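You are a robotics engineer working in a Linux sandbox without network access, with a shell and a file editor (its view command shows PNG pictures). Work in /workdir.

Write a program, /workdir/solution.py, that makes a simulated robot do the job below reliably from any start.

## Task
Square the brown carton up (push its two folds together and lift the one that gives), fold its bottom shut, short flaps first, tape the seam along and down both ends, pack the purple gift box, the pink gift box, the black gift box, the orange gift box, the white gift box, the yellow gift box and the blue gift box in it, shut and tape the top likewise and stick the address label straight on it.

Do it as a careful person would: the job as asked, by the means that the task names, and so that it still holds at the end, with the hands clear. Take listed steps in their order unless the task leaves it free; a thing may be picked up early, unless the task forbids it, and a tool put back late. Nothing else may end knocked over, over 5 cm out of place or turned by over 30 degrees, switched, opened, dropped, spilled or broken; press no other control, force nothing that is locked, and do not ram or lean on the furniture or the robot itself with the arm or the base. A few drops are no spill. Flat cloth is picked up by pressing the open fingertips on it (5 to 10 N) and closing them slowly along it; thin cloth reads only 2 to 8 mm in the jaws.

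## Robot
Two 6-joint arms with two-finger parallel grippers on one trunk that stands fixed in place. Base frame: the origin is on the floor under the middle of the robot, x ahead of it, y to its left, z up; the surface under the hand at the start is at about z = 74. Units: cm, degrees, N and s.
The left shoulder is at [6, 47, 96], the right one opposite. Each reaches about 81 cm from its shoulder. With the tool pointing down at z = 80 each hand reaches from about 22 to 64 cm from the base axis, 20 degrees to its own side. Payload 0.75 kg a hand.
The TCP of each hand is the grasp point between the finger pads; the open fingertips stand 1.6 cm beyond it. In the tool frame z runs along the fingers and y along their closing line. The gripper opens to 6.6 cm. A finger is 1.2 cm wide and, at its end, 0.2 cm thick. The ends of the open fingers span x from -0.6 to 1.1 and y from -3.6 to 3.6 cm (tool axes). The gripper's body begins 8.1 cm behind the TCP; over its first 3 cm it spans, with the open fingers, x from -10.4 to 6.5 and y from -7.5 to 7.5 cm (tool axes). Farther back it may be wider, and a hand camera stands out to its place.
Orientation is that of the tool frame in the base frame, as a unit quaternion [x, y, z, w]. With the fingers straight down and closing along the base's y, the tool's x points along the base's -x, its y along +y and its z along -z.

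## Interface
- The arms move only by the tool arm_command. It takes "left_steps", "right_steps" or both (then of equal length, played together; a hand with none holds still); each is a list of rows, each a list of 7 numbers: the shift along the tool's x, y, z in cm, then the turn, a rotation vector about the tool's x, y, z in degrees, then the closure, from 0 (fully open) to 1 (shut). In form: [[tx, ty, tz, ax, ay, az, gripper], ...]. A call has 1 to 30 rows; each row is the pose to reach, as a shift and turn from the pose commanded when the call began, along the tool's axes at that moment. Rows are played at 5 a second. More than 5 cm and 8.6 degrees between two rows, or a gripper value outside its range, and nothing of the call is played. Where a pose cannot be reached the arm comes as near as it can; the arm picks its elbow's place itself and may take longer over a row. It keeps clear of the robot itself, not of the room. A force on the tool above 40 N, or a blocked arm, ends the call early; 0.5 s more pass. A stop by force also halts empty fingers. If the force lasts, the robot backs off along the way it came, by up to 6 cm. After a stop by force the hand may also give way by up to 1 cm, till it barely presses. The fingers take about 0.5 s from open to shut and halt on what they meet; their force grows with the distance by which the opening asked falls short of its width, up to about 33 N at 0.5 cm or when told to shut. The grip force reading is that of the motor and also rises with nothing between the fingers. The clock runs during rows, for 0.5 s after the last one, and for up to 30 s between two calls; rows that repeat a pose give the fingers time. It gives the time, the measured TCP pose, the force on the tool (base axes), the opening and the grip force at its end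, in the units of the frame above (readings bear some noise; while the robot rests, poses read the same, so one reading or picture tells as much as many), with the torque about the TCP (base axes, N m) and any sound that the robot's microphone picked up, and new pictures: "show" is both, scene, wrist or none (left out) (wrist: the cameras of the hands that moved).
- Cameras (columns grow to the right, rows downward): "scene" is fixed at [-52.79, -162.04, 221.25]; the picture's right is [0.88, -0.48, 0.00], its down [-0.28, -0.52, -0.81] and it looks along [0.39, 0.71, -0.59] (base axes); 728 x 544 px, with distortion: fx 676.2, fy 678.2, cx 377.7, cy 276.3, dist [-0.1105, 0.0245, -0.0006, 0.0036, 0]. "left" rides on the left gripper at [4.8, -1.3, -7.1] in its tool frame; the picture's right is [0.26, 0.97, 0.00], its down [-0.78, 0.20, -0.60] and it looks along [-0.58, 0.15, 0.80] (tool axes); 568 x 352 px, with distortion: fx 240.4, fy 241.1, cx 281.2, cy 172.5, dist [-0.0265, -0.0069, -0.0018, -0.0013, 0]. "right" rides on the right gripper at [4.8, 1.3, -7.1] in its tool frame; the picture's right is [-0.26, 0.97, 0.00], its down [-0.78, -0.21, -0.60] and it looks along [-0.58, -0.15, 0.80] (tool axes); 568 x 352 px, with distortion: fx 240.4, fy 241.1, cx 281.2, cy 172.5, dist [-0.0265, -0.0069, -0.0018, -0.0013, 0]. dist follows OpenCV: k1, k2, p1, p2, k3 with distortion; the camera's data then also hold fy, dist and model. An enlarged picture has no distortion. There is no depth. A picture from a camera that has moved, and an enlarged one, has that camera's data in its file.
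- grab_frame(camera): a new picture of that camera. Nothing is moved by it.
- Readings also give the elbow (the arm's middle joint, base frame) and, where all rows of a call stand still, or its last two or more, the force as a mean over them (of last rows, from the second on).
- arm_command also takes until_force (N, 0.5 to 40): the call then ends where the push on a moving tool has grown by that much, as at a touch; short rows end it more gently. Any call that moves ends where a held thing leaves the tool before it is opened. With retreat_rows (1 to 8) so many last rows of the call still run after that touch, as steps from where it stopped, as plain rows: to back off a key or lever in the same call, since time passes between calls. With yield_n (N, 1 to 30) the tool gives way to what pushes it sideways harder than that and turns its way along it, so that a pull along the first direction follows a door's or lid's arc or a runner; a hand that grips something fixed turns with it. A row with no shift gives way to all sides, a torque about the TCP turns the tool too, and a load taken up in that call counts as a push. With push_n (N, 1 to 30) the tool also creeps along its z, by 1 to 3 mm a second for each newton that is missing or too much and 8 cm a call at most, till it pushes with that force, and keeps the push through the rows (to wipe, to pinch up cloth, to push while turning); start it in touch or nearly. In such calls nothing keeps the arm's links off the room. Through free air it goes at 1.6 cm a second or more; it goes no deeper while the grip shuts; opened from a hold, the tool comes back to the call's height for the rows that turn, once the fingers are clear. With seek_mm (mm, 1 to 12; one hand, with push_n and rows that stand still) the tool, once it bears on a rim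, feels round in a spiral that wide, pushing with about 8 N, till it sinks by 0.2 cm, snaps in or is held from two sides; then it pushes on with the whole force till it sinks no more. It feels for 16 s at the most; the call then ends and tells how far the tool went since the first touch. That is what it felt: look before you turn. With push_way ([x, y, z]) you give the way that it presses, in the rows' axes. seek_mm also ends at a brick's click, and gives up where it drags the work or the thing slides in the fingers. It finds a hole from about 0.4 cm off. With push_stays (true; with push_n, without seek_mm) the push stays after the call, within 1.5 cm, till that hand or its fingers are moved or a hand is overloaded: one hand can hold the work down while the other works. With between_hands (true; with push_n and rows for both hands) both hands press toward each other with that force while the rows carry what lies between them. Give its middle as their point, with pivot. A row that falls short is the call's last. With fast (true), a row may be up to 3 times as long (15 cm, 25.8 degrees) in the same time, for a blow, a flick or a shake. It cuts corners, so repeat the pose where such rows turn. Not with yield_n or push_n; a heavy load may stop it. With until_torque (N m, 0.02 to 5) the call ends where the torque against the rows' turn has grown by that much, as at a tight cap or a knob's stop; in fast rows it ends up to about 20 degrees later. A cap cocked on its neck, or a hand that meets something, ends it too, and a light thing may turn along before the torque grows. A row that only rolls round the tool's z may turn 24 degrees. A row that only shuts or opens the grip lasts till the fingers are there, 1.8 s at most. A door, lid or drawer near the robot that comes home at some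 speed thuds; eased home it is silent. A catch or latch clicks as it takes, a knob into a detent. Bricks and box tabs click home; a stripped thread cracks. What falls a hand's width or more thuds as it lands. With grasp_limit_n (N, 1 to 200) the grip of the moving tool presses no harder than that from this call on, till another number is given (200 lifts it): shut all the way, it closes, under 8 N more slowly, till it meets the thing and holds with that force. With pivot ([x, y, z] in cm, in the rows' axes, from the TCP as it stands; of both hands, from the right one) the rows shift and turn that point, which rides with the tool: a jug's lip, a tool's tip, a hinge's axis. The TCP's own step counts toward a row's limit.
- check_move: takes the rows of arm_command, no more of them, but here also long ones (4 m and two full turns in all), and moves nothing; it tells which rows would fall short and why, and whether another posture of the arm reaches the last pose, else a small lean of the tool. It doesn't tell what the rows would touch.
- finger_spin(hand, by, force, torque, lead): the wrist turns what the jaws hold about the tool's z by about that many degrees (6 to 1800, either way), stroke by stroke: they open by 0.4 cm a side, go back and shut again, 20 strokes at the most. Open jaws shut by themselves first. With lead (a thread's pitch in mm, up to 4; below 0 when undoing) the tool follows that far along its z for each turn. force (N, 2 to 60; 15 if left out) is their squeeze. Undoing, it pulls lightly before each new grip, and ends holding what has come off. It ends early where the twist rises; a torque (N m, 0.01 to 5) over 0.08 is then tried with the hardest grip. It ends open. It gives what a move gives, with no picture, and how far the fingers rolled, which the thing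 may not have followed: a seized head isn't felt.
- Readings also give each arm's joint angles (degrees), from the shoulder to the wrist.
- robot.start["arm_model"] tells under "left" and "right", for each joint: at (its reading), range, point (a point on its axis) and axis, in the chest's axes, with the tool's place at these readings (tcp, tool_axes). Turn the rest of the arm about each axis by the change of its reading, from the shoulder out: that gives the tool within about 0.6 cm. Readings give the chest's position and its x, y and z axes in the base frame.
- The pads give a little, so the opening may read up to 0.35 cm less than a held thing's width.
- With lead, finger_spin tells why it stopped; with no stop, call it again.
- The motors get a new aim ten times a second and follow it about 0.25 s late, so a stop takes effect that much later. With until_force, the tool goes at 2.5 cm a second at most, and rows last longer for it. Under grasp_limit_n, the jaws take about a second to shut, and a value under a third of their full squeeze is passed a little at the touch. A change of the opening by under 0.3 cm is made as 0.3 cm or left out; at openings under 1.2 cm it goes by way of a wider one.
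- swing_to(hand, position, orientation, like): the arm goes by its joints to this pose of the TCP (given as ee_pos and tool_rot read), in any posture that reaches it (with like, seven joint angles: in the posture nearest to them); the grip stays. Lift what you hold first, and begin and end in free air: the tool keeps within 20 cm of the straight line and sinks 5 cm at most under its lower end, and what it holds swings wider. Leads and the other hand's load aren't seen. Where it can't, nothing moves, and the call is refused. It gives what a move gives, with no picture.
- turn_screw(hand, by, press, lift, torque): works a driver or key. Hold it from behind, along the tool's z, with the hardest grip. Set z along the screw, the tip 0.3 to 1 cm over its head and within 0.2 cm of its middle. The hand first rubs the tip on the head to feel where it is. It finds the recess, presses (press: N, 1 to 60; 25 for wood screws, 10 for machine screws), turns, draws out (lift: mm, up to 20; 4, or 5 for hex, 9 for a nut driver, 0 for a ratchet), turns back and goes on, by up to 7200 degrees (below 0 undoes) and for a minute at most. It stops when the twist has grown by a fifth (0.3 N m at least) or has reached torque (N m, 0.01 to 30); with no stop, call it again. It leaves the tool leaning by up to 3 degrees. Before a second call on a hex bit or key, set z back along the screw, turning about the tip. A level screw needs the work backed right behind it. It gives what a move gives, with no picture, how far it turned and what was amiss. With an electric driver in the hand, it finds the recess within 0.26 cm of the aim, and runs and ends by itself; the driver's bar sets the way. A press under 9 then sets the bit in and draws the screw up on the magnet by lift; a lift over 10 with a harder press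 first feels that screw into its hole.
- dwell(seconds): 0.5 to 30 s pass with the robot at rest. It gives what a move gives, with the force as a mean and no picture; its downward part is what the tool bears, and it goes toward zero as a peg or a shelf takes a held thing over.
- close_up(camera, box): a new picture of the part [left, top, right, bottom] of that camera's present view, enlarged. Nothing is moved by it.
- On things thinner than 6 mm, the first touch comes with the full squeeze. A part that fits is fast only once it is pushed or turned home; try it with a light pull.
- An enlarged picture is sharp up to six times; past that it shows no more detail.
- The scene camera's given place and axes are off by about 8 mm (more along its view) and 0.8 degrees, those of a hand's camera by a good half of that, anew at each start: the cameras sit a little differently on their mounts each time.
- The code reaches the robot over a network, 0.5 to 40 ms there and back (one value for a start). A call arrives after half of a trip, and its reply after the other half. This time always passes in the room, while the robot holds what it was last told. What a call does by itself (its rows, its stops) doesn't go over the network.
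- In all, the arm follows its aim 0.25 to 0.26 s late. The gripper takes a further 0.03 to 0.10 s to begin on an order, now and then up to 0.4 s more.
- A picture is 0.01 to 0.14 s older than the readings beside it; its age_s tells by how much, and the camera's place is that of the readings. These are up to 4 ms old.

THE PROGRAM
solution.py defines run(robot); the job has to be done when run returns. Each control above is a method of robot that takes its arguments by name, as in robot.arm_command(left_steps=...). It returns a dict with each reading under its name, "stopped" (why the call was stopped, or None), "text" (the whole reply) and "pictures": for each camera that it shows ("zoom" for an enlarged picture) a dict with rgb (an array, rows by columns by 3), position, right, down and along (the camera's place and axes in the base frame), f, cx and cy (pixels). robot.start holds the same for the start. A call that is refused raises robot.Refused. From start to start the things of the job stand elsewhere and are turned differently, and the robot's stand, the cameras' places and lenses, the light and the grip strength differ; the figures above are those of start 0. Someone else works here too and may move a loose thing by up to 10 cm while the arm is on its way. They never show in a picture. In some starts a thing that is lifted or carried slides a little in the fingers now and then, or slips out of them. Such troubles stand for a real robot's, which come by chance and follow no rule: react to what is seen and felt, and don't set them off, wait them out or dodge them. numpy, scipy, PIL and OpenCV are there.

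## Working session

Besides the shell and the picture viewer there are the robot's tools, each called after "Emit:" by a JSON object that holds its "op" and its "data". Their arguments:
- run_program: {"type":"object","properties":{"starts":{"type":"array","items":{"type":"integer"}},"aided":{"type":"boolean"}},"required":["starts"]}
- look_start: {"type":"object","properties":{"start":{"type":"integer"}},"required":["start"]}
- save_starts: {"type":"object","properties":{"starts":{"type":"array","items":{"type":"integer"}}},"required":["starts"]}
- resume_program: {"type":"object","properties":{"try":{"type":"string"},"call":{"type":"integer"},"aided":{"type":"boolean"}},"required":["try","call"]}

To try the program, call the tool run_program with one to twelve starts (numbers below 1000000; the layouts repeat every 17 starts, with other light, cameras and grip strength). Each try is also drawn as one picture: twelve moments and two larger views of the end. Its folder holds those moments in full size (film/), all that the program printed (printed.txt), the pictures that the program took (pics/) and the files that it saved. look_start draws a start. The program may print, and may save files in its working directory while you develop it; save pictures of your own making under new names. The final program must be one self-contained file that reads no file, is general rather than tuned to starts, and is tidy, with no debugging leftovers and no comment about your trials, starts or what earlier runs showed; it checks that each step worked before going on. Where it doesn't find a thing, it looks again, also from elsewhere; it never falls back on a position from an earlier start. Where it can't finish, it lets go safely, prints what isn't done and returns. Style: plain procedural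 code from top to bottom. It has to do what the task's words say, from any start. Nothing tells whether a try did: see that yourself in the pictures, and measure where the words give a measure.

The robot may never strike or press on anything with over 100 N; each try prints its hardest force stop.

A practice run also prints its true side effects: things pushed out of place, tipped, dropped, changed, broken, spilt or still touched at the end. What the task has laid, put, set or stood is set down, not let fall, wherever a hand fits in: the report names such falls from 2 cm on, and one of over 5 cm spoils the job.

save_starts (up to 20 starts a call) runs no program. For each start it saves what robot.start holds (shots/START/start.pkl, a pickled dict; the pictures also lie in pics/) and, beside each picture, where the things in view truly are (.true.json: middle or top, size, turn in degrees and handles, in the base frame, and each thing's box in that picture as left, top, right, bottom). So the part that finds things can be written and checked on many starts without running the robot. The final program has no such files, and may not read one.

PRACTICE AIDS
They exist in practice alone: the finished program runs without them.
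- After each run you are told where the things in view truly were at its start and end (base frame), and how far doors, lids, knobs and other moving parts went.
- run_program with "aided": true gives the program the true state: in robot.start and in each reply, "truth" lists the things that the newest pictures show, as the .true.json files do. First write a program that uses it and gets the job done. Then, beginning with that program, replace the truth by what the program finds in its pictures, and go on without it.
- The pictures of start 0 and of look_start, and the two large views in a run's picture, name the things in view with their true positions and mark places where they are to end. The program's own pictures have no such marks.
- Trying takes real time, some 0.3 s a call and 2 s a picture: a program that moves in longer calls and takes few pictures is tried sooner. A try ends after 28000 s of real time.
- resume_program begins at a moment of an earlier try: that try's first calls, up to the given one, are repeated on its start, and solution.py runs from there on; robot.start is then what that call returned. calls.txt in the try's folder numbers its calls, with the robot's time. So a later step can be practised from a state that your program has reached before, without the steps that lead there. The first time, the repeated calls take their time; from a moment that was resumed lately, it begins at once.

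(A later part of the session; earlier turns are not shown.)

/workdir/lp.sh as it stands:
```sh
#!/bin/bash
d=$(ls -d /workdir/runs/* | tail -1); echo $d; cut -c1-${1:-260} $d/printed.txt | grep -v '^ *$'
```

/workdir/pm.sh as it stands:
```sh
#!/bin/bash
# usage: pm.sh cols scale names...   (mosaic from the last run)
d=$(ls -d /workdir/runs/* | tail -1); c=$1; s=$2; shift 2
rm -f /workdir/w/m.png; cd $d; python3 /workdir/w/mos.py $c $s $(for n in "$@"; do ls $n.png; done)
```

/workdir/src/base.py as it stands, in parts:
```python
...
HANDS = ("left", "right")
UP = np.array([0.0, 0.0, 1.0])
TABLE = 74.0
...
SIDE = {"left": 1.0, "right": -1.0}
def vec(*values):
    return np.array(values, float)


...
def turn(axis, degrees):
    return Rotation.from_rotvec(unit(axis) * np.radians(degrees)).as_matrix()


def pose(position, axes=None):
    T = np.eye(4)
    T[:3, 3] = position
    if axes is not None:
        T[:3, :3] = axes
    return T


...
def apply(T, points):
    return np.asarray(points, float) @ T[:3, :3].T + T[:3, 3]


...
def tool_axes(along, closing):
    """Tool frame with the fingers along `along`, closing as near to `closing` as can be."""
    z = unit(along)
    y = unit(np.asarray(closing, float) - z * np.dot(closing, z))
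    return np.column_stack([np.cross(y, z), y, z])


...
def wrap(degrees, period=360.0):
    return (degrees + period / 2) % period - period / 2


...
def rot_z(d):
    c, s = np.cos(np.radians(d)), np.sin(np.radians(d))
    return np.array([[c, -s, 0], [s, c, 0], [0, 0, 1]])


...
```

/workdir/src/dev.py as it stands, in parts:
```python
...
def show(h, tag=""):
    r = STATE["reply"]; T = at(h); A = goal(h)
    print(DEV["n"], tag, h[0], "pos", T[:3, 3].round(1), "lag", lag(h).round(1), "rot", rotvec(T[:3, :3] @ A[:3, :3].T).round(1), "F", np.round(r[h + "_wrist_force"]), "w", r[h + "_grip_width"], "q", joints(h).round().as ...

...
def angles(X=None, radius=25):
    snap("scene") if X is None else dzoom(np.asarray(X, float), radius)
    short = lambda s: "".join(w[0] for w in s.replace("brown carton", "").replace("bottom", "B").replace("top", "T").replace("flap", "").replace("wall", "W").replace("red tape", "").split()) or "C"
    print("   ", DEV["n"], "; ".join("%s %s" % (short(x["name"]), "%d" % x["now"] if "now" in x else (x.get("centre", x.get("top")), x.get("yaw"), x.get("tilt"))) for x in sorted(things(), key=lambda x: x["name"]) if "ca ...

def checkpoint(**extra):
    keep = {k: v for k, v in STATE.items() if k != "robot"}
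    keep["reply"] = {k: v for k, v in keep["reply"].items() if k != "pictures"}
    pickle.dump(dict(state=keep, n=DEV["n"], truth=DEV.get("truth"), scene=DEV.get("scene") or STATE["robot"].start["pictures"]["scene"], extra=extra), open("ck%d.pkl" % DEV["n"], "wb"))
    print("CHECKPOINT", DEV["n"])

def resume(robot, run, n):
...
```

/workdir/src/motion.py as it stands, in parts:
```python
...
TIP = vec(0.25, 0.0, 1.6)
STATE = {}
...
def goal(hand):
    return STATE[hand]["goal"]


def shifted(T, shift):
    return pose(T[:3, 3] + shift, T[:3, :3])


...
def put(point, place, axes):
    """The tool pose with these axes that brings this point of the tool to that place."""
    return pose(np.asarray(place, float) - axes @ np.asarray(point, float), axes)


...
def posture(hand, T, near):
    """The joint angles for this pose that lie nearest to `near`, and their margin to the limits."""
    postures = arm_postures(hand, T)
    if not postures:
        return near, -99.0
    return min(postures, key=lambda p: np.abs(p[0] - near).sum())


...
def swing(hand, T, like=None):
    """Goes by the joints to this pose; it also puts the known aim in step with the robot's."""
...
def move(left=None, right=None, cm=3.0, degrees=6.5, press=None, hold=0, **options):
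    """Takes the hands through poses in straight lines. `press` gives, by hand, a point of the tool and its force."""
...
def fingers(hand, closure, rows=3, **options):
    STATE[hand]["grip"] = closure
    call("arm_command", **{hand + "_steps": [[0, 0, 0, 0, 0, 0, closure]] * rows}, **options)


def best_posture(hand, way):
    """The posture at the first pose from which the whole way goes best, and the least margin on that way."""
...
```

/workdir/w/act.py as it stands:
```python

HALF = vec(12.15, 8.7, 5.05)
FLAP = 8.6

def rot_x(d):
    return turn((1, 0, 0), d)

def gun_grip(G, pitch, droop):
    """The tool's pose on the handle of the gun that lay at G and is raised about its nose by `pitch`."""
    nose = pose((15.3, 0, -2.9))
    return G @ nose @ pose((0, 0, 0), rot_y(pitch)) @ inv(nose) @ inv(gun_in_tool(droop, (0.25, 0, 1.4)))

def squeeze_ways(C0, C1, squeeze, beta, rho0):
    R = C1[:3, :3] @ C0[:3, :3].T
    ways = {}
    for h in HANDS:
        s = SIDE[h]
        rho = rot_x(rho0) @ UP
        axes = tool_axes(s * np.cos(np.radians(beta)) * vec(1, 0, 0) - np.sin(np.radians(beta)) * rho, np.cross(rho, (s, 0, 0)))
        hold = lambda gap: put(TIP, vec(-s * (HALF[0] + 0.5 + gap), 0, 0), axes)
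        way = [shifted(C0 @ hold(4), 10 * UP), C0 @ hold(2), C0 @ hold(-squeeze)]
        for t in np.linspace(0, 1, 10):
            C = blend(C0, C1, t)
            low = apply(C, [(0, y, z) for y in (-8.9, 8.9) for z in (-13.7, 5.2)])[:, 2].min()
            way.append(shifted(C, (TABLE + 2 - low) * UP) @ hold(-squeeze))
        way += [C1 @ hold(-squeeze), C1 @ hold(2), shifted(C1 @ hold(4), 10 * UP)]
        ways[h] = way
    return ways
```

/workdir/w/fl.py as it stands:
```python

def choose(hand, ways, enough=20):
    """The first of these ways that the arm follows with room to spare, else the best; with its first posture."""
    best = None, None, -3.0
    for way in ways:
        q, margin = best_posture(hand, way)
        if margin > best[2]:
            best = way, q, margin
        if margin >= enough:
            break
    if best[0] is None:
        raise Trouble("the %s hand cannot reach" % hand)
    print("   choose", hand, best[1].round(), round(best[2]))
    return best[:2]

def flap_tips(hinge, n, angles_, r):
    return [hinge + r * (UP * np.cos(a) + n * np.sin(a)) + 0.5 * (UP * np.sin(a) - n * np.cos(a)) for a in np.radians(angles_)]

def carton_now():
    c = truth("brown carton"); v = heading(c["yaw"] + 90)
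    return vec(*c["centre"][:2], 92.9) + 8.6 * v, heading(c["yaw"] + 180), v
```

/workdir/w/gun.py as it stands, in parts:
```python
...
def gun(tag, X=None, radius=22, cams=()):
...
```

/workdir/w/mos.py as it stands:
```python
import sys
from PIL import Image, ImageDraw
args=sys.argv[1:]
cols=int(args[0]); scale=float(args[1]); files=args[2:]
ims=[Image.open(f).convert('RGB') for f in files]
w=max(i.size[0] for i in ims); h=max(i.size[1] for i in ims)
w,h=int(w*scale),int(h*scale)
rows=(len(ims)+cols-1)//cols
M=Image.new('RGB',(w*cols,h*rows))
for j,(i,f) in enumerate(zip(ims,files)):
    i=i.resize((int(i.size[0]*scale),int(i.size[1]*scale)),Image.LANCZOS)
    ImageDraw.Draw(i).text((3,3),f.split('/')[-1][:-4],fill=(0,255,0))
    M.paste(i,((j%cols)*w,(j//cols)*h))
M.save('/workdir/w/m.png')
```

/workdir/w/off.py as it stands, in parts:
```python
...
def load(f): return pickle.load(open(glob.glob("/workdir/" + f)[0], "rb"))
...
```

```bash
cd /workdir && cat src/vision.py src/shapes.py w/off.py w/dry.py; cat shots/14/pics/*scene*.true.json | python3 -c "
import json,sys
t=json.load(sys.stdin)
t=t['things'] if isinstance(t,dict) else t
for x in t: print(x)"
```

```text
# ---------------------------------------------------------------- pictures and solids

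def view_of(picture):
    """A picture together with its camera."""
    return dict(rgb=picture["rgb"], tone=np.sqrt(cv2.GaussianBlur(picture["rgb"].astype(np.float32), (0, 0), 0.7)),
                eye=pose(picture["position"], np.column_stack([picture["right"], picture["down"], picture["along"]])),
                focal=vec(picture["f"], picture.get("fy", picture["f"])), centre=vec(picture["cx"], picture["cy"]),
                dist=np.asarray(picture.get("dist", np.zeros(5)), float), masks=[])


def project(view, points, eye=None):
    local = apply(inv(view["eye"] if eye is None else eye), np.atleast_2d(points))
    x, y = np.clip(local[:, :2] / np.maximum(local[:, 2:], 0.1), -1.7, 1.7).T
    k1, k2, p1, p2, k3 = view["dist"]
    r2 = x * x + y * y
    gain = 1 + r2 * (k1 + r2 * (k2 + r2 * k3))
    bent = np.column_stack([x * gain + 2 * p1 * x * y + p2 * (r2 + 2 * x * x), y * gain + p1 * (r2 + 2 * y * y) + 2 * p2 * x * y])
    return bent * view["focal"] + view["centre"]


def in_picture(view, points, border=3):
    local, pixels = apply(inv(view["eye"]), np.atleast_2d(points)), project(view, points)
    size = vec(*view["rgb"].shape[1::-1])
    return ((local[:, 2] > 1) & (np.abs(local[:, :2]) < local[:, 2:] * size / view["focal"] * 1.5 + np.abs(view["centre"] - size / 2)
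                                 / view["focal"] * local[:, 2:]).all(1) & (pixels > border).all(1) & (pixels < size - 1 - border).all(1))


def on_level(view, pixels, height):
    """Where the rays through these pixels meet a level plane."""
    matrix = np.array([[view["focal"][0], 0, view["centre"][0]], [0, view["focal"][1], view["centre"][1]], [0, 0, 1]])
    flat = cv2.undistortPoints(np.asarray(pixels, float).reshape(-1, 1, 2), matrix, view["dist"])[:, 0]
    rays = np.column_stack([flat, np.ones(len(flat))]) @ view["eye"][:3, :3].T
    return view["eye"][:3, 3] + rays * (height - view["eye"][2, 3]) / rays[:, 2:]


def sample(image, pixels):
    grid = pixels.reshape(-1, pixels.shape[-2], 2).astype(np.float32)
    values = cv2.remap(image, grid[..., 0], grid[..., 1], cv2.INTER_LINEAR, borderMode=cv2.BORDER_REPLICATE)
    return values.reshape(pixels.shape[:-1] + image.shape[2:])


def prism(T, outline, low, high):
    """A convex solid: the corners of its lower and upper face, anticlockwise. Over eight corners a face, it counts as round."""
    outline = np.asarray(outline, float)
    return np.array([apply(T, np.column_stack([outline, np.full(len(outline), z)])) for z in (low, high)])


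def block(T, low, high):
    return prism(T, [(low[0], low[1]), (high[0], low[1]), (high[0], high[1]), (low[0], high[1])], low[2], high[2])


def drum(T, centre, radius, low, high, corners=32):
    angles = np.linspace(0, 2 * np.pi, corners, endpoint=False)
    return prism(T, np.column_stack([np.cos(angles), np.sin(angles)]) * radius + centre[:2], low, high)


def faces_of(solid):
    """Outward normals and offsets: the sides, then the lower and the upper face."""
    low, high = solid
    cap = np.cross(low[1] - low[0], low[2] - low[1])
    normals = np.vstack([np.cross(np.roll(low, -1, 0) - low, high - low), -cap, cap])
    normals /= np.linalg.norm(normals, axis=1)[:, None]
    return normals, (normals * np.vstack([low, low[0], high[0]])).sum(1)


def hidden(points, eye, solids, skin=0.06):
    """Which points lie behind these solids."""
    out = np.zeros(len(points), bool)
    for solid in solids:
        normals, offsets = faces_of(solid)
        start, rate = normals @ eye - offsets + skin, (points - eye) @ normals.T
        cross = -start / np.where(np.abs(rate) < 1e-9, 1e-9, rate)
        enter = np.where(rate < 0, cross, 0).max(1)
        out |= np.maximum(enter, 0) < np.where(rate >= 0, cross, 1).min(1).clip(max=1)
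    return out


def edge_marks(solids, view, spacing, others=()):
    """Marks along the edges that show: the two corners (counted through all solids) that each lies between, and how far along."""
    eye, marks, first = view["eye"][:3, 3], [], 0
    for solid in solids:
        normals, offsets = faces_of(solid)
        seen, k = normals @ eye > offsets, solid.shape[1]
        for i in range(k):
            j = (i + 1) % k
            for a, b, shows in ((i, j, seen[i] or seen[k]), (k + i, k + j, seen[i] or seen[k + 1]),
                                (j, k + j, seen[i] != seen[j] if k > 8 else seen[i] or seen[j])):
                if shows:
                    marks.append((first + a, first + b))
        first += 2 * k
    corners, pairs = corners_of(solids), np.array(marks)
    lengths = np.linalg.norm(project(view, corners[pairs[:, 0]]) - project(view, corners[pairs[:, 1]]), axis=1)
    counts = np.clip(np.round(lengths / spacing), lengths > spacing / 4, 40).astype(int)
    pairs, shares = np.repeat(pairs, counts, 0), np.concatenate([(np.arange(n) + 0.5) / max(n, 1) for n in counts])
    points = marked(corners, (pairs, shares))
    keep = in_picture(view, points)
    keep[keep] = ~hidden(points[keep], eye, list(solids) + list(others) + view["masks"])
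    return pairs[keep], shares[keep]


def corners_of(solids):
    return np.concatenate([solid.reshape(-1, 3) for solid in solids])


def marked(corners, marks, further=0.0):
    pairs, shares = marks
    return corners[pairs[:, 0]] + (shares[:, None] + further) * (corners[pairs[:, 1]] - corners[pairs[:, 0]])


def edge_profiles(view, corners, marks, reach):
    """For each mark its pixel, the edge's normal there, and the colour contrast at steps along that normal."""
    pixels = project(view, marked(corners, marks))
    along = project(view, marked(corners, marks, 0.01)) - pixels
    along /= np.maximum(np.linalg.norm(along, axis=1), 1e-9)[:, None]
    normals, steps = along[:, ::-1] * (1, -1), np.arange(-reach - 1, reach + 1.01, 0.5)
    lines = pixels[:, None] + normals[:, None] * steps[None, :, None]
    tones = sum(sample(view["tone"], lines + along[:, None] * k) for k in (-1.5, 0, 1.5)) / 3
    return pixels, normals, steps[1:-1], np.linalg.norm(tones[:, 2:] - tones[:, :-2], axis=2)


def match_edges(view, corners, marks, reach):
    """For each mark the nearest strong edge in the picture: a pixel on it, its normal and how much it counts."""
    pixels, normals, steps, contrast = edge_profiles(view, corners, marks, reach)
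    peaks = (contrast[:, 1:-1] >= contrast[:, 2:]) & (contrast[:, 1:-1] >= contrast[:, :-2])
    merit = peaks * np.sqrt(contrast[:, 1:-1]) * np.exp(-0.7 * (steps[1:-1] / reach) ** 2)
    best, rows = merit.argmax(1) + 1, np.arange(len(pixels))
    before, peak, after = (contrast[rows, best + k] for k in (-1, 0, 1))
    shift = steps[best] + np.clip(0.25 * (before - after) / np.minimum(before - 2 * peak + after, -1e-6), -0.5, 0.5)
    return pixels + normals * shift[:, None], normals, np.clip((peak - 0.12) / 0.4, 0, 1) * (merit.max(1) > 0)


def fit_edges(views, model, start, spread, reaches=(8, 5, 3, 2), spacing=7, others=()):
    """Moves the numbers of a model till its edges lie on those in the views. `model` gives the solids and the cameras' poses.
    Returns the numbers, their standard errors and the share of the marks that found an edge."""
    x, spread = np.array(start, float), np.asarray(spread, float)
    for reach in reaches:
        (solids, eyes), found = model(x), []
        for k, (view, eye) in enumerate(zip(views, eyes)):
            view = dict(view, eye=eye)
            marks = edge_marks(solids, view, spacing, others)
            if len(marks[1]):
                found.append((k, marks, *match_edges(view, corners_of(solids), marks, reach)))
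        if not found:
            return x, spread, 0.0

        def misses(numbers):
            solids, eyes = model(numbers)
            corners = corners_of(solids)
            return np.concatenate([((project(views[k], marked(corners, marks), eyes[k]) - pixels) * normals).sum(1)
                                   for k, marks, pixels, normals, _ in found])

        miss, trust = misses(x), np.concatenate([item[4] for item in found])
        slopes = np.column_stack([(misses(x + 0.01 * step) - miss) / 0.01 for step in np.diag(spread)])
        change = np.zeros(len(x))
        for width in np.geomspace(reach, max(0.6, reach / 5), 6):
            weights = trust / (1 + ((miss + slopes @ change) / width) ** 2) ** 2 / 4
            stiffness = slopes.T @ (slopes * weights[:, None]) + np.eye(len(x))
            change = -np.linalg.solve(stiffness, slopes.T @ (weights * miss) + (x - start) / spread)
        x = x + change * spread
    share = np.mean((np.abs(miss + slopes @ change) < 1) & (trust > 0.3))
    return x, np.sqrt(np.diag(np.linalg.inv(stiffness))) * spread, share


def nudge(numbers):
    """The pose of a shift and a rotation vector."""
    return pose(numbers[:3], from_rotvec(numbers[3:6]))


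def flat_pose(x, y, yaw, z=TABLE):
    return pose((x, y, z), rot_z(yaw))


# ---------------------------------------------------------------- the things

GIFT = vec(5.0, 5.0, 3.8)
ROLLER, ROLL, HANDLE = vec(14.15, -5.1, 0.0), vec(3.67, 0.92, 0.0), vec(-8.9, -1.72, 0.0)


def gift_solid(T):
    return block(T, GIFT * (-0.5, -0.5, 0), GIFT * (0.5, 0.5, 1))


def gun_solids(T):
    """The tape gun about its middle: x from the handle to the roller, z along the roll's axis, away from the side plate."""
    angles = np.radians(np.arange(16) // 4 * 90 + np.tile((10, 35, 55, 80), 4))
    ring = np.column_stack([np.cos(angles), np.sin(angles)])
    handle = prism(T @ pose(HANDLE, np.roll(np.eye(3), 1, 0)), 0.7 * ring + np.sign(ring) * (0.45, 0.9), -6.35, 6.35)
    plate = prism(T, [(-3.8, -3.1), (9.6, -4.55), (9.6, -1.5), (3.7, 2.6), (-3.8, 2.25)], -2.9, -2.65)
    return [handle, drum(T, ROLL, 5.4, -2.4, 2.4), drum(T, ROLL, 3.78, 2.3, 2.42), drum(T, ROLLER, 1.2, -2.6, 2.6, 16), plate]
import sys, pickle, glob, json
for f in ("base", "motion", "vision", "shapes"): exec(open("/workdir/src/%s.py" % f).read())
from PIL import Image
np.set_printoptions(precision=2, suppress=True, linewidth=200)
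def load(f): return pickle.load(open(glob.glob("/workdir/" + f)[0], "rb"))
def tlist(t): return t["things"] if isinstance(t, dict) else t
def overlay(view, solids, scale=2, box=None, colour=(0, 255, 0), others=(), im=None):
    if im is None: im = cv2.resize(view["rgb"], None, fx=scale, fy=scale, interpolation=cv2.INTER_CUBIC)
    for p in project(view, marked(corners_of(solids), edge_marks(solids, view, 5 / scale * 2, others))):
        cv2.circle(im, tuple(np.round((p + 0.5) * scale - 0.5).astype(int).tolist()), 1, colour, -1)
    if box is not None: im = im[int(box[1] * scale):int(box[3] * scale), int(box[0] * scale):int(box[2] * scale)]
    return im
def mosaic(ims, cols, f="/workdir/w/m.png"):
    h = max(i.shape[0] for i in ims); w = max(i.shape[1] for i in ims)
    M = np.zeros((h * ((len(ims) + cols - 1) // cols), w * cols, 3), np.uint8)
    for k, i in enumerate(ims): M[k // cols * h:k // cols * h + i.shape[0], k % cols * w:k % cols * w + i.shape[1]] = i
    Image.fromarray(M).save(f)
def true_scene(start):
    """Correction (in the base frame) of the scene camera at this start, from the true gift boxes."""
    st = load("shots/%d/start.pkl" % start); v = view_of(st["pictures"]["scene"])
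    T = json.load(open("/workdir/shots/%d/pics/000_scene.true.json" % start))["things"]
    S = [gift_solid(flat_pose(*t["centre"][:2], t["yaw"])) for t in T if "gift" in t["name"]]
    x, e, s = fit_edges([v], lambda x: (S, [v["eye"] @ nudge(x)]), np.zeros(6), [1, 1, 1.5, 1, 1, 1], (14, 10, 7, 5, 3, 2, 2), 3)
    print("scene", x, e, s)
    return v["eye"] @ nudge(x) @ inv(v["eye"])
"""Dry run of solution.py against an ideal robot (kinematics only)."""
import sys, os, pickle, numpy as np
sys.path.insert(0, "/workdir"); os.makedirs("/tmp/dry", exist_ok=True); os.chdir("/tmp/dry")
import solution as S
from scipy.spatial.transform import Rotation
class R:
    class Refused(Exception): pass
    def __init__(s, start):
        s.start = pickle.load(open("/workdir/shots/%d/start.pkl" % start, "rb"))
    def __getattr__(s, name):
        def f(**k):
            r = dict(S.STATE["reply"]); r["stopped"] = None; r["pictures"] = {"scene": s.start["pictures"]["scene"]}
            return r
        return f
S.at = lambda h: S.STATE[h]["goal"] if h in S.STATE and "goal" in S.STATE[h] else S.pose(S.STATE["reply"][h + "_ee_pos"], Rotation.from_quat(S.STATE["reply"][h + "_tool_rot"]).as_matrix())
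S.joints = lambda h: S.STATE[h]["q"] if h in S.STATE else np.delete(S.STATE["reply"][h + "_joint angles"], 2)
S.angles = lambda *a, **k: None
if len(sys.argv) > 2: exec(sys.argv[2])
S.snap = lambda *a, **k: None
S.gun = lambda *a, **k: None
S.run(R(int(sys.argv[1]) if len(sys.argv) > 1 else 14))
{'name': 'brown carton', 'centre': [45.9, 2.7, 74.2], 'size': [24.0, 10.1, 0.4], 'yaw': -89.0, 'tilt': 0, 'foot_top_z': [74.0, 74.3]}
{'name': 'purple gift box', 'centre': [57.8, 40.5, 75.9], 'size': [5.0, 5.0, 3.8], 'yaw': -136.0, 'tilt': 0, 'foot_top_z': [74.0, 77.8], 'box': [342, 176, 361, 198]}
{'name': 'brown carton inside', 'top': [41.4, 2.6, 82.8], 'size': [22.8, 15.8], 'yaw': -89.0}
{'name': 'pink gift box', 'centre': [43.4, 30.6, 75.9], 'size': [5.0, 5.0, 3.8], 'yaw': -79.0, 'tilt': 0, 'foot_top_z': [74.0, 77.8], 'box': [313, 209, 335, 234]}
{'name': 'black gift box', 'centre': [35.3, 38.9, 75.9], 'size': [5.0, 5.0, 3.8], 'yaw': 1.0, 'tilt': 0, 'foot_top_z': [74.0, 77.8], 'box': [277, 202, 299, 226]}
{'name': 'orange gift box', 'centre': [43.5, 44.0, 75.9], 'size': [5.0, 5.0, 3.8], 'yaw': 94.0, 'tilt': 0, 'foot_top_z': [74.0, 77.8], 'box': [295, 184, 315, 207]}
{'name': 'white gift box', 'centre': [33.1, -46.1, 75.9], 'size': [5.0, 5.0, 3.8], 'yaw': 173.0, 'tilt': 0, 'foot_top_z': [74.0, 77.8], 'box': [416, 422, 445, 455]}
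{'name': 'yellow gift box', 'centre': [46.2, -47.7, 75.9], 'size': [5.0, 5.0, 3.8], 'yaw': 86.0, 'tilt': 0, 'foot_top_z': [74.0, 77.8], 'box': [466, 404, 495, 435]}
{'name': 'blue gift box', 'centre': [57.9, -45.5, 75.9], 'size': [5.0, 5.0, 3.8], 'yaw': 121.0, 'tilt': 0, 'foot_top_z': [74.0, 77.8], 'box': [500, 377, 528, 407]}
{'name': 'address label', 'centre': [62.5, 25.3, 81.5], 'size': [7.6, 11.4, 0.0], 'yaw': -79.0, 'tilt': 0, 'foot_top_z': [81.4, 81.6], 'box': [366, 183, 410, 213]}
{'name': 'brown carton left bottom flap', 'centre': [36.9, 6.1, 74.9], 'handles': [[33.4, 3.3, 75.0]], 'moves': 'turns', 'axis': [0.01, -1.0, 0.03], 'pivot': [41.2, 6.1, 74.9], 'now': 0.0, 'shut_open': [90.0, 0.0], 'box': [316, 267, 370, 305]}
{'name': 'brown carton back bottom flap', 'centre': [36.8, -14.4, 75.2], 'handles': [[33.4, -18.4, 75.2]], 'moves': 'turns', 'axis': [0.01, -1.0, 0.0], 'pivot': [41.1, -14.4, 75.2], 'now': 0.0, 'shut_open': [90.0, 0.0], 'box': [353, 302, 415, 379]}
{'name': 'brown carton left wall', 'centre': [45.9, 6.2, 74.9], 'moves': 'turns', 'axis': [-1.0, -0.01, 0.0], 'pivot': [46.0, -2.3, 75.0], 'now': 2.0, 'shut_open': [90.0, 0.0], 'box': [353, 251, 400, 300]}
{'name': 'brown carton right bottom flap', 'centre': [37.2, -17.9, 74.5], 'handles': [[33.7, -15.3, 74.4]], 'moves': 'turns', 'axis': [-0.01, 1.0, -0.03], 'pivot': [41.5, -17.9, 74.5], 'now': -0.0, 'shut_open': [90.0, 0.0], 'box': [387, 365, 415, 379]}
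{'name': 'brown carton front bottom flap', 'centre': [36.5, 2.5, 74.2], 'handles': [[33.0, 6.4, 74.2]], 'moves': 'turns', 'axis': [-0.01, 1.0, 0.0], 'pivot': [40.8, 2.6, 74.2], 'now': 0.0, 'shut_open': [90.0, 0.0], 'box': [314, 275, 369, 333]}
{'name': 'brown carton back wall', 'centre': [46.2, -14.3, 75.2], 'moves': 'turns', 'axis': [-1.0, -0.01, 0.0], 'pivot': [46.3, -26.3, 75.0], 'now': 178.0, 'shut_open': [90.0, 0.0], 'box': [369, 286, 446, 366]}
```

View /workdir/start0/pics/000_scene.png

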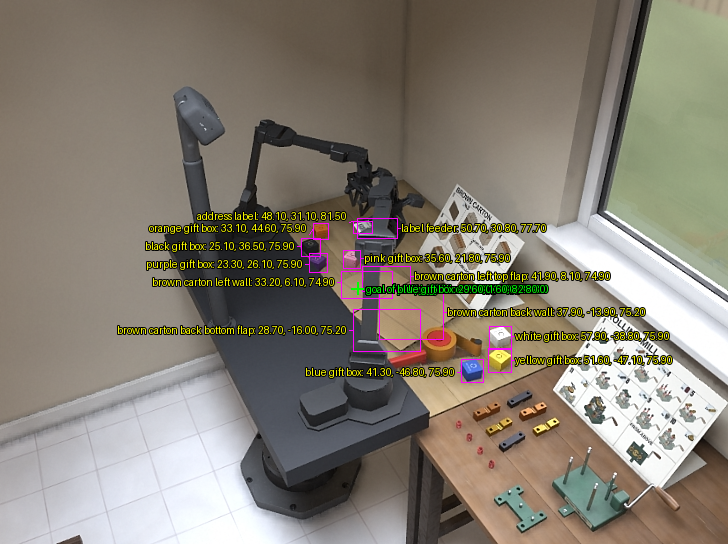

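```bash
cd /workdir && cat > w/e35.py <<'EOF'

def trial(robot):
    resume(robot, 59, 193)
    G = pose(vec(47.3, -33.0, 76.9), rot_z(-4))
    T = gun_grip(G, 0, 20)
    move(right=shifted(T, 4 * UP)); move(right=T, cm=1); fingers("right", 1, 5); gun("gripped", cams=["right"])
    move(right=[gun_grip(G, p, np.interp(p, [0, 90], [20, 135])) for p in range(0, 91, 10)], cm=1.5); gun("raised")
    move(right=shifted(goal("right"), 4 * UP)); gun("lifted")
    move(right=pose(goal("right")[:3, 3], turn(goal("right")[:3, 1], -15) @ goal("right")[:3, :3])); gun("tilted", cams=["right"])
    checkpoint()
EOF
./mk.sh src/base.py src/motion.py src/dev.py w/fl.py w/gun.py w/act.py w/e35.py
cat > w/t16.py <<'EOF'
exec(open("/workdir/w/off.py").read()); exec(open("/workdir/w/act.py").read())
for c1 in ((37,-4),(40,-4)):
  for beta in (30, 40):
    for rho0 in (45, 60, 75):
        C0 = pose((36,-3.7,87.6), rot_z(-52)); C1 = pose((*c1,82.9), rot_z(-90) @ rot_x(-90))
        W = squeeze_ways(C0, C1, 1.0, beta, rho0)
        out = []
        for h in HANDS:
            for flip in (0, 180):
                w = [T @ pose((0,0,0), rot_z(flip)) for T in W[h]]
                q, m = best_posture(h, w)
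                out.append("%s%d %d %s" % (h[0], flip, m, None if q is None else q.round().astype(int)))
        print(c1, beta, rho0, " | ".join(out), "camera up" , W["left"][2][2,0].round(2))
EOF
python3 w/t16.py
```

```text
465 /workdir/solution.py
(37, -4) 30 45 l0 -36 [ 86   0 133  82 -51 -99] | l180 -36 [ 86   0 133  82 -51  81] | r0 21 [  13   30   87 -110  -83   15] | r180 30 [13 30 87 70 83 15] camera up -0.61
(37, -4) 30 60 l0 -38 [  88    5  133   80  -61 -106] | l180 -62 [  88    5  133 -100   61 -106] | r0 23 [  12   29   93 -102  -82   -5] | r180 29 [12 29 93 78 82 -5] camera up -0.43
(37, -4) 30 75 l0 -10 [  90   11  132   76  -70 -113] | l180 -99 None | r0 21 [ 12  31  97 -94 -83 -24] | r180 27 [ 12  31  97  86  83 -24] camera up -0.22
(37, -4) 40 45 l0 8 [ 87   2 125 -81  55  66] | l180 -99 None | r0 18 [  15   23   94 -112  -72   16] | r180 30 [15 23 94 68 72 16] camera up -0.54
(37, -4) 40 60 l0 5 [ 90   8 125 -86  66  63] | l180 -99 None | r0 28 [  13   23  101 -100  -70   -7] | r180 32 [ 13  23 101  80  70  -7] camera up -0.38
(37, -4) 40 75 l0 -9 [ 92  14 124 -92  75  59] | l180 -90 [ 92  14 124  88 -75  59] | r0 31 [ 13  24 106 -88 -73 -28] | r180 32 [ 13  24 106  92  73 -28] camera up -0.2
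(40, -4) 30 45 l0 -31 [ 86   0 133 -98  51  81] | l180 -31 [ 86   0 133 -98  51 -99] | r0 19 [  13   30   87 -110  -83   15] | r180 27 [13 30 87 70 83 15] camera up -0.61
(40, -4) 30 60 l0 -22 [  88    5  133   80  -61 -106] | l180 -77 [ 88   5 133  80 -61  74] | r0 23 [  12   29   93 -102  -82   -5] | r180 29 [12 29 93 78 82 -5] camera up -0.43
(40, -4) 30 75 l0 -13 [  90   11  132   76  -70 -113] | l180 -87 [  90   11  132 -104   70 -113] | r0 21 [ 12  31  97 -94 -83 -24] | r180 27 [ 12  31  97  86  83 -24] camera up -0.22
(40, -4) 40 45 l0 8 [ 87   2 125 -81  55  66] | l180 -99 None | r0 16 [  15   23   94 -112  -72   16] | r180 26 [15 23 94 68 72 16] camera up -0.54
(40, -4) 40 60 l0 5 [ 90   8 125 -86  66  63] | l180 -99 None | r0 26 [  13   23  101 -100  -70   -7] | r180 32 [ 13  23 101  80  70  -7] camera up -0.38
(40, -4) 40 75 l0 -5 [ 92  14 124 -92  75  59] | l180 -94 [ 92  14 124  88 -75  59] | r0 31 [ 13  24 106 -88 -73 -28] | r180 32 [ 13  24 106  92  73 -28] camera up -0.2
```

Emit:
{"op": "resume_program", "data": {"try": "059_start14", "call": 193, "aided": true}}

```text
start 14: the program ran to its end; ended at 273 s after 12 calls; force stops 0; side effects: order carton back bottom is still touched; order gun is still touched; picture: runs/060_start14/film.png
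truly, at the start (base frame, cm): brown carton middle [45.9, 2.7, 74.2], turned -89.0 degrees; purple gift box middle [57.8, 40.5, 75.9], turned -136.0 degrees; brown carton inside top [41.4, 2.6, 82.8], turned -89.0 degrees; pink gift box middle [43.4, 30.6, 75.9], turned -79.0 degrees; black gift box middle [35.3, 38.9, 75.9], turned 1.0 degrees; orange gift box middle [43.5, 44.0, 75.9], turned 94.0 degrees; white gift box middle [33.1, -46.1, 75.9], turned 173.0 degrees; yellow gift box middle [46.2, -47.7, 75.9], turned 86.0 degrees; blue gift box middle [57.9, -45.5, 75.9], turned 121.0 degrees; address label middle [62.5, 25.3, 81.5], turned -79.0 degrees; brown carton left bottom flap middle [36.9, 6.1, 74.9], turned to 0.0 degrees (shut 90.0, open 0.0); brown carton back bottom flap middle [36.8, -14.4, 75.2], turned to 0.0 degrees (shut 90.0, open 0.0); brown carton left wall middle [45.9, 6.2, 74.9], turned to 2.0 degrees (shut 90.0, open 0.0); brown carton right bottom flap middle [37.2, -17.9, 74.5], turned to -0.0 degrees (shut 90.0, open 0.0); brown carton front bottom flap middle [36.5, 2.5, 74.2], turned to 0.0 degrees (shut 90.0, open 0.0); brown carton back wall middle [46.2, -14.3, 75.2], turned to 178.0 degrees (shut 90.0, open 0.0)
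truly, at the end (base frame, cm): brown carton middle [29.1, -9.0, 87.6], turned -52.0 degrees; purple gift box middle [57.8, 40.5, 75.9], turned -136.0 degrees; brown carton inside top [36.0, -3.7, 92.1], turned -52.0 degrees; pink gift box middle [43.4, 30.6, 75.9], turned -79.0 degrees; black gift box middle [35.3, 38.9, 75.9], turned 1.0 degrees; orange gift box middle [43.5, 44.0, 75.9], turned 94.0 degrees; white gift box middle [33.1, -46.1, 75.9], turned 173.0 degrees; yellow gift box middle [46.2, -47.7, 75.9], turned 86.0 degrees; blue gift box middle [57.6, -46.4, 75.9], turned 121.0 degrees; address label middle [62.5, 25.3, 81.5], turned -79.0 degrees; brown carton back bottom flap middle [39.8, -1.6, 92.7], turned to 90.3 degrees (shut 90.0, open 0.0); brown carton back wall middle [43.2, 1.1, 87.6], turned to 92.3 degrees (shut 90.0, open 0.0); brown carton right bottom flap middle [41.1, -10.1, 92.3], turned to 90.0 degrees (shut 90.0, open 0.0); brown carton front bottom flap middle [32.5, -6.4, 92.7], turned to 90.1 degrees (shut 90.0, open 0.0); red tape gun middle [69.3, -34.0, 93.6], turned -3.0 degrees; brown carton left bottom flap middle [31.2, 2.2, 92.3], turned to 90.0 degrees (shut 90.0, open 0.0)
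truly, parts that move: brown carton left bottom flap turns from 90 (shut) to 0 (open) degrees: 0 at the start, 0 to 90 on the way, 90 at the end; brown carton back bottom flap turns from 90 (shut) to 0 (open) degrees: 0 at the start, 0 to 90.3 on the way, 90.3 at the end; brown carton left wall turns from 90 (shut) to 0 (open) degrees: 2 at the start, 2 to 2 on the way, 2 at the end; brown carton right bottom flap turns from 90 (shut) to 0 (open) degrees: -0 at the start, -0 to 90 on the way, 90 at the end; brown carton front bottom flap turns from 90 (shut) to 0 (open) degrees: 0 at the start, 0 to 90.2 on the way, 90.1 at the end; brown carton back wall turns from 90 (shut) to 0 (open) degrees: 178 at the start, 92.3 to 178 on the way, 92.3 at the end; brown carton right wall turns from 90 (shut) to 0 (open) degrees: 87.7 at the start, 87.7 to 87.7 on the way, 87.7 at the end
    gripped 197 None tilt 0 yaw -7.0 centre [47.0, -33.1, 76.9] handle [37.5, -33.6, 76.9] in tool [-6.6  1.6  3.8] [2.3 0.5 0.6] droop 20 w 2.19
    gripped 198 right tilt 0 yaw -7.0 centre [47.0, -33.1, 76.9] handle [37.5, -33.6, 76.9] in tool [-6.6  1.6  3.8] [2.3 0.5 0.6] droop 20 w 2.19
    raised 200 None tilt 48 yaw -4.0 centre [69.7, -34.5, 90.4] handle [63.3, -35.7, 97.3] in tool [0.7 2.  8.4] [ 0.5  0.2 -0.9] droop 91 w 2.16
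    lifted 202 None tilt 51 yaw -4.0 centre [69.5, -34.4, 93.8] handle [63.5, -35.7, 101.0] in tool [1.1 2.  8.3] [ 0.4  0.2 -0.9] droop 94 w 2.16
    tilted 204 None tilt 55 yaw -2.0 centre [69.3, -34.0, 93.5] handle [63.7, -35.5, 101.1] in tool [3.5 2.3 7.7] [-0.   0.3 -1. ] droop 112 w 2.19
    tilted 205 right tilt 54 yaw -3.0 centre [69.3, -34.0, 93.6] handle [63.7, -35.5, 101.2] in tool [3.4 2.3 7.6] [-0.1  0.3 -1. ] droop 112 w 2.19
CHECKPOINT 205
```

```bash
cd /workdir && cat > w/t16.py <<'EOF'
exec(open("/workdir/w/off.py").read()); exec(open("/workdir/w/act.py").read())
def way(h, P, beta, rho0):
    s = SIDE[h]; rho = rot_x(rho0) @ UP
    axes = tool_axes(s * np.cos(np.radians(beta)) * vec(1, 0, 0) - np.sin(np.radians(beta)) * rho, np.cross(rho, (s, 0, 0)))
    return [C @ put(TIP, vec(-s * 12.0, 0, 0), axes) for C in P]
P = [pose((36 + t, -4, np.interp(t, [0, .1, .5, .9, 1], [87.6, 91, 92, 87, 82.9])), rot_z(-52 - 38 * t) @ rot_x(-90 * t)) for t in np.linspace(0, 1, 11)]
for h in HANDS:
  for beta in (30, 40, 45):
    for rho0 in (15, 30, 45, 60):
        out = []
        for flip in (0, 180):
            w = [T @ pose((0,0,0), rot_z(flip)) for T in way(h, P, beta, rho0)]
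            q, m = best_posture(h, w)
            qs = []
            if q is not None:
                for T in w:
                    q = posture(h, T, q)[0]; qs.append(q[3:])
                out.append("%d: %d %s" % (flip, m, " ".join(str(x.round().astype(int)) for x in np.array(qs)[::5])))
        print(h, beta, rho0, " | ".join(out))
EOF
python3 w/t16.py
```

```text
left 30 15 0: 16 [ 49 -35 -45] [-77 -44  80] [-97 -86 116]
left 30 30 0: 18 [ 60 -43 -64] [-71 -34  65] [-99 -79 104]
left 30 45 0: 18 [ 66 -53 -78] [-56 -25  40] [-99 -71  91]
left 30 60 0: 20 [ 68 -63 -89] [-26 -21   2] [-97 -62  77]
left 40 15 0: -17 [-102   26  106] [-99 -44 101] [-105  -92  123] | 180: -17 [-102   26  -74] [-99 -44 -79] [-105  -92  -57]
left 40 30 0: -11 [ 84 -39 -87] [ 79  31 -86] [ 71  83 -67] | 180: -11 [ 84 -39  93] [79 31 94] [ 71  83 113]
left 40 45 0: -26 [ 85 -51 -95] [ 82  17 -96] [ 69  73 -78] | 180: -26 [-95  51 -95] [-98 -17 -96] [-111  -73  -78]
left 40 60 0: -46 [  84  -63 -102] [ 134    4 -155] [ 69  62 -90] | 180: -53 [ -96   63 -102] [ -46   -4 -155] [-111  -62  -90]
left 45 15 0: -18 [-83  25  87] [ 71  46 -70] [ 71  95 -53] | 180: -82 [-83  25 -93] [-109  -46  -70] [-109  -95  -53]
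left 45 30 0: -16 [-84  39  81] [ 65  33 -72] [ 66  86 -63] | 180: -84 [ 96 -39  81] [ 65  33 108] [ 66  86 117]
left 45 45 0: -19 [-86  52  77] [ 55  18 -69] [ 63  75 -73] | 180: -80 [ -86   52 -103] [-125  -18  -69] [-117  -75  -73]
left 45 60 0: -28 [-89  64  72] [  3   5 -24] [ 62  63 -84] | 180: -71 [ 91 -64  72] [  3   5 156] [62 63 96]
right 30 15 0: 20 [  61   82 -140] [ 60  90 -90] [ 75  91 -70] | 180: 20 [61 82 40] [60 90 90] [ 75  91 110]
right 30 30 0: 21 [-112  -76   20] [-119  -81   75] [-106  -83   98] | 180: 25 [68 76 20] [61 81 75] [74 83 98]
right 30 45 0: 29 [-104  -74    0] [-115  -73   58] [-106  -76   85] | 180: 30 [76 74  0] [65 73 58] [74 76 85]
right 30 60 0: 29 [-95 -75 -21] [-109  -66   40] [-103  -67   71] | 180: 31 [ 85  75 -21] [71 66 40] [77 67 71]
right 40 15 0: 17 [  55   74 -136] [ 51  92 -84] [ 68  96 -64] | 180: 17 [55 74 44] [51 92 96] [ 68  96 116]
right 40 30 0: 18 [-115  -66   23] [-128  -80   82] [-115  -87  105] | 180: 23 [65 66 23] [52 80 82] [ 65  87 105]
right 40 45 0: 28 [-102  -63   -1] [-125  -69   67] [-116  -77   94] | 180: 30 [78 63 -1] [55 69 67] [64 77 94]
right 40 60 0: 30 [-89 -65 -25] [-117  -58   49] [-115  -66   82] | 180: 30 [ 91  65 -25] [63 58 49] [65 66 82]
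right 45 15 0: 15 [  51   70 -134] [ 47  93 -81] [ 64  99 -61] | 180: 15 [51 70 46] [47 93 99] [ 64  99 119]
right 45 30 0: 19 [  63   61 -155] [ 47  80 -94] [ 61  89 -71] | 180: 22 [63 61 25] [47 80 86] [ 61  89 109]
right 45 45 0: 26 [-101  -57   -1] [-130  -67   72] [-121  -78   99] | 180: 29 [79 57 -1] [50 67 72] [59 78 99]
right 45 60 0: 29 [-85 -60 -27] [-122  -55   55] [-120  -66   88] | 180: 29 [ 95  60 -27] [58 55 55] [60 66 88]
```

```bash
cd /workdir && cat > w/act2.py <<'EOF'

def home(h):
    return pose(vec(27, 33 * SIDE[h], 108), tool_axes(-UP, vec(0, 1, 0)))

def tip_over(C0, C1, squeeze=1.0, beta=30, rho0=40):
    ways, qs = {}, {}
    for h in HANDS:
        s = SIDE[h]; rho = rot_x(rho0) @ UP
        options = []
        for flip in (1, -1):
            axes = tool_axes(s * np.cos(np.radians(beta)) * vec(1, 0, 0) - np.sin(np.radians(beta)) * rho, flip * np.cross(rho, (s, 0, 0)))
            hold = lambda gap: put(TIP, vec(-s * (HALF[0] + 0.4 + gap), -2.0, 0), axes)
            way = [shifted(C0 @ hold(4), 10 * UP), C0 @ hold(2), C0 @ hold(-squeeze)]
            for t in np.linspace(0, 1, 10):
                C = pose(C0[:3, 3] + t * (C1[:3, 3] - C0[:3, 3]), rot_z(t * wrap(yaw_of(C1) - yaw_of(C0))) @ C0[:3, :3] @ rot_x(-90 * t))
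                low = apply(C, [(0, y, z) for y in (-8.9, 8.9) for z in (-13.7, 5.2)])[:, 2].min()
                way.append(shifted(C, (TABLE + 2 - low) * UP) @ hold(-squeeze))
            way += [C1 @ hold(-squeeze), C1 @ hold(2), shifted(C1 @ hold(4), 10 * UP)]
            options.append(way)
        ways[h], qs[h] = choose(h, options)
    for h in HANDS:
        STATE[h]["grip"] = 0.0
        swing(h, home(h)); swing(h, ways[h][0], qs[h])
    L, R = ways["left"], ways["right"]
    for a, b in ((1, 2), (2, 3), (3, 4), (4, 8), (8, 13), (13, 14), (14, 16)):
        move(left=L[a:b], right=R[a:b], cm=1.0 if a in (2, 13) else 2.0, degrees=4); show("left"); show("right"); angles(C0[:3, 3], 25)

def yaw_of(T):
    return np.degrees(np.arctan2(T[1, 0], T[0, 0]))
EOF
cat > w/e36.py <<'EOF'

def trial(robot):
    resume(robot, 59, 193)
    move(left=shifted(goal("left"), 10 * UP)); fingers("left", 0)
    C0 = pose((36, -3.7, 87.6), rot_z(-52)); C1 = pose((41, -4, 82.9), rot_z(-90) @ rot_x(-90))
    tip_over(C0, C1)
    checkpoint()
EOF
./mk.sh src/base.py src/motion.py src/dev.py w/fl.py w/gun.py w/act.py w/act2.py w/e36.py; python3 w/dry.py | grep -v pos
```

```text
491 /workdir/solution.py
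   choose left [ 88.   0. 131.  86. -50. -98.] 9
   choose right [13. 28. 90. 68. 84. 18.] 27
CHECKPOINT 206
                                                                                                                                                                                                                                                                                                                                                                                                                                                                                                                                                                                                                                                                                                                                                                                                                                                                                                                                                                                                                                                                                                                                                                                                                                                                                                                                                                                                                                                                                                                                                            
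```

Emit:
{"op": "resume_program", "data": {"try": "059_start14", "call": 193, "aided": true}}

```text
start 14: the program ran to its end; ended at 290 s after 26 calls; force stops 3, the hardest at 44 N; side effects: none; picture: runs/061_start14/film.png
truly, at the start (base frame, cm): brown carton middle [45.9, 2.7, 74.2], turned -89.0 degrees; purple gift box middle [57.8, 40.5, 75.9], turned -136.0 degrees; brown carton inside top [41.4, 2.6, 82.8], turned -89.0 degrees; pink gift box middle [43.4, 30.6, 75.9], turned -79.0 degrees; black gift box middle [35.3, 38.9, 75.9], turned 1.0 degrees; orange gift box middle [43.5, 44.0, 75.9], turned 94.0 degrees; white gift box middle [33.1, -46.1, 75.9], turned 173.0 degrees; yellow gift box middle [46.2, -47.7, 75.9], turned 86.0 degrees; blue gift box middle [57.9, -45.5, 75.9], turned 121.0 degrees; address label middle [62.5, 25.3, 81.5], turned -79.0 degrees; brown carton left bottom flap middle [36.9, 6.1, 74.9], turned to 0.0 degrees (shut 90.0, open 0.0); brown carton back bottom flap middle [36.8, -14.4, 75.2], turned to 0.0 degrees (shut 90.0, open 0.0); brown carton left wall middle [45.9, 6.2, 74.9], turned to 2.0 degrees (shut 90.0, open 0.0); brown carton right bottom flap middle [37.2, -17.9, 74.5], turned to -0.0 degrees (shut 90.0, open 0.0); brown carton front bottom flap middle [36.5, 2.5, 74.2], turned to 0.0 degrees (shut 90.0, open 0.0); brown carton back wall middle [46.2, -14.3, 75.2], turned to 178.0 degrees (shut 90.0, open 0.0)
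truly, at the end (base frame, cm): brown carton middle [32.7, -6.6, 87.6], turned -62.0 degrees; purple gift box middle [57.8, 40.5, 75.9], turned -136.0 degrees; brown carton inside top [40.4, -2.5, 92.1], turned -62.0 degrees; pink gift box middle [43.4, 30.6, 75.9], turned -79.0 degrees; black gift box middle [35.3, 38.9, 75.9], turned 1.0 degrees; orange gift box middle [43.5, 44.0, 75.9], turned 94.0 degrees; white gift box middle [33.1, -46.1, 75.9], turned 173.0 degrees; yellow gift box middle [46.2, -47.7, 75.9], turned 86.0 degrees; blue gift box middle [57.6, -46.4, 75.9], turned 121.0 degrees; address label middle [62.5, 25.3, 81.5], turned -79.0 degrees; brown carton right wall middle [46.2, -13.6, 87.6], turned to 87.7 degrees (shut 90.0, open 0.0); brown carton left bottom flap middle [36.7, 4.1, 92.3], turned to 90.0 degrees (shut 90.0, open 0.0); brown carton right bottom flap middle [44.3, -9.7, 92.3], turned to 90.0 degrees (shut 90.0, open 0.0); brown carton left wall middle [34.9, 8.0, 87.6], turned to 87.7 degrees (shut 90.0, open 0.0); brown carton back bottom flap middle [44.5, -1.1, 92.7], turned to 90.3 degrees (shut 90.0, open 0.0); brown carton right top flap middle [46.2, -13.7, 78.7], turned to -1.1 degrees (shut 90.0, open 0.0)
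truly, parts that move: brown carton left bottom flap turns from 90 (shut) to 0 (open) degrees: 0 at the start, 0 to 90 on the way, 90 at the end; brown carton back bottom flap turns from 90 (shut) to 0 (open) degrees: 0 at the start, 0 to 90.3 on the way, 90.3 at the end; brown carton left wall turns from 90 (shut) to 0 (open) degrees: 2 at the start, 2 to 87.7 on the way, 87.7 at the end; brown carton right bottom flap turns from 90 (shut) to 0 (open) degrees: -0 at the start, -0 to 90 on the way, 90 at the end; brown carton front bottom flap turns from 90 (shut) to 0 (open) degrees: 0 at the start, 0 to 90.2 on the way, 90.1 at the end; brown carton back wall turns from 90 (shut) to 0 (open) degrees: 178 at the start, 92.3 to 178 on the way, 92.3 at the end; brown carton right wall turns from 90 (shut) to 0 (open) degrees: 87.7 at the start, 87.7 to 87.7 on the way, 87.7 at the end; brown carton right top flap turns from 90 (shut) to 0 (open) degrees: -1.1 at the start, -1.1 to -1.1 on the way, -1.1 at the end
ed its limit at 40 N (the readings are from after the stop); the commanded pose is now the measured one
214  l pos [41.4  8.1 96.9] lag [ 0.  -0.  -0.1] rot [ 0.2 -0.1  0.3] F [ 0. -1. -1.] w 6.18 q [ 27  30  94 -96 -71  94]
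214  r pos [ 42.7 -16.6  91.4] lag [-0.  0.  0.] rot [ 0.1 -0.  -0.1] F [ 1. -0.  2.] w 6.59 q [16 36 94 74 82 96]
    215 C ([32.6, -6.6, 87.6], -62.0, 90); bB 90; fB 90; i ([40.3, -2.5, 92.1], -62.0, None); lB 90; lW 87; rB 90; rW 87
stopped: stopped in row 6 (left hand): the force on the tool passed its limit at 44 N (the readings are from after the stop); the commanded pose is now the measured one
218  l pos [41.6  8.4 97.1] lag [-0.1 -0.  -0. ] rot [-0.   0.1 -0.1] F [ 0. -0. -1.] w 6.16 q [ 26  33  91 -96 -77  94]
218  r pos [ 42.5 -17.1  91.2] lag [0. 0. 0.] rot [ 0.  -0.1  0. ] F [-1.  1.  2.] w 6.59 q [15 37 96 75 84 97]
    219 C ([32.7, -6.6, 87.6], -62.0, 90); bB 90; i ([40.4, -2.5, 92.1], -62.0, None); lB 90; lW 87; rB 90; rT -1; rW 87
CHECKPOINT 219
```

```bash
cd /workdir && ./pm.sh 4 0.45 'z*'
```

```text
(no output)
```

View /workdir/w/m.png

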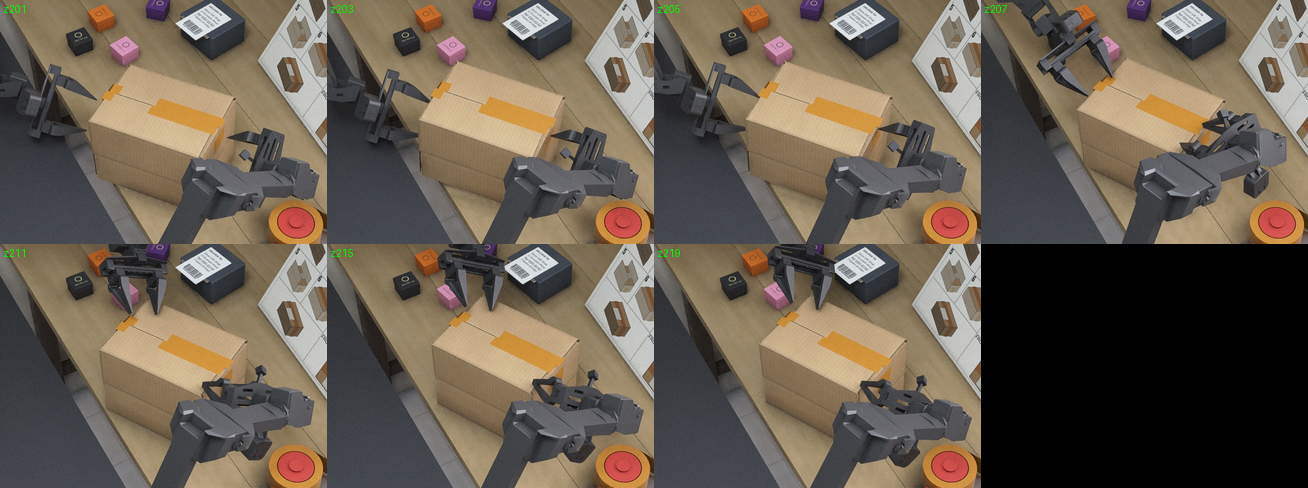

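```bash
cd /workdir && ./lp.sh 200 | head -14
```

```text
/workdir/runs/061_start14
   choose left [ 88.   0. 131.  86. -50. -98.] 9
   choose right [13. 28. 90. 68. 84. 18.] 27
200  l pos [24.2  7.2 88.4] lag [-0.   0.1 -0. ] rot [ 0.2 -0.1 -0.1] F [-1.  5.  3.] w 6.59 q [ 85  20 132  69 -53 -74]
200  r pos [ 44.  -17.8  88.1] lag [-0.  -0.   0.1] rot [-0.  -0.1  0.1] F [1. 0. 1.] w 6.59 q [15 38 95 71 77  5]
    201 C ([29.1, -9.0, 87.6], -52.0, 90); i ([36.0, -3.7, 92.1], -52.0, None); lB 90; lT 0; lW 87; rB 90; rT -1; rW 87
202  l pos [25.6  5.2 88. ] lag [-0.5  0.5 -0.4] rot [0.2 0.7 0.3] F [-12.  19.   4.] w 6.59 q [ 83  22 126  69 -51 -76]
202  r pos [ 43.5 -16.9  87.9] lag [ 1.4 -1.4 -0.2] rot [-0.5 -0.3 -2.4] F [ 16. -11.  -5.] w 6.59 q [16 36 98 74 73  4]
    203 C ([29.5, -9.8, 88.5], -49.0, 90); i ([36.3, -4.4, 93.0], -49.0, None); lB 90; lT 0; lW 87; rB 90; rT -1; rW 87
204  l pos [25.6  5.2 89.9] lag [-0.4  0.5 -0.6] rot [0.  0.9 0.3] F [-10.  14.  -3.] w 6.59 q [ 83  19 126  71 -50 -80]
204  r pos [ 43.6 -16.9  90. ] lag [ 1.5 -1.4 -0.2] rot [-0.5 -0.6 -2.7] F [ 12. -10.  -5.] w 6.59 q [16 34 98 73 74  7]
    205 C ([29.6, -9.5, 88.3], -50.0, 90); i ([36.4, -4.2, 92.8], -50.0, None); lB 90; lT 0; lW 87; rB 90; rT -1; rW 87
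206  l pos [32.2  7.6 94.4] lag [-0.   0.1 -0.1] rot [0.2 0.  0.2] F [-4.  3.  1.] w 6.59 q [ 50   6 128 -54 -20  43]
206  r pos [ 41.5 -16.6  94.2] lag [ 0.  -0.   0.1] rot [ 0.1 -0.2  0.1] F [-4. -0. -0.] w 6.59 q [19 26 96 63 76 60]
```

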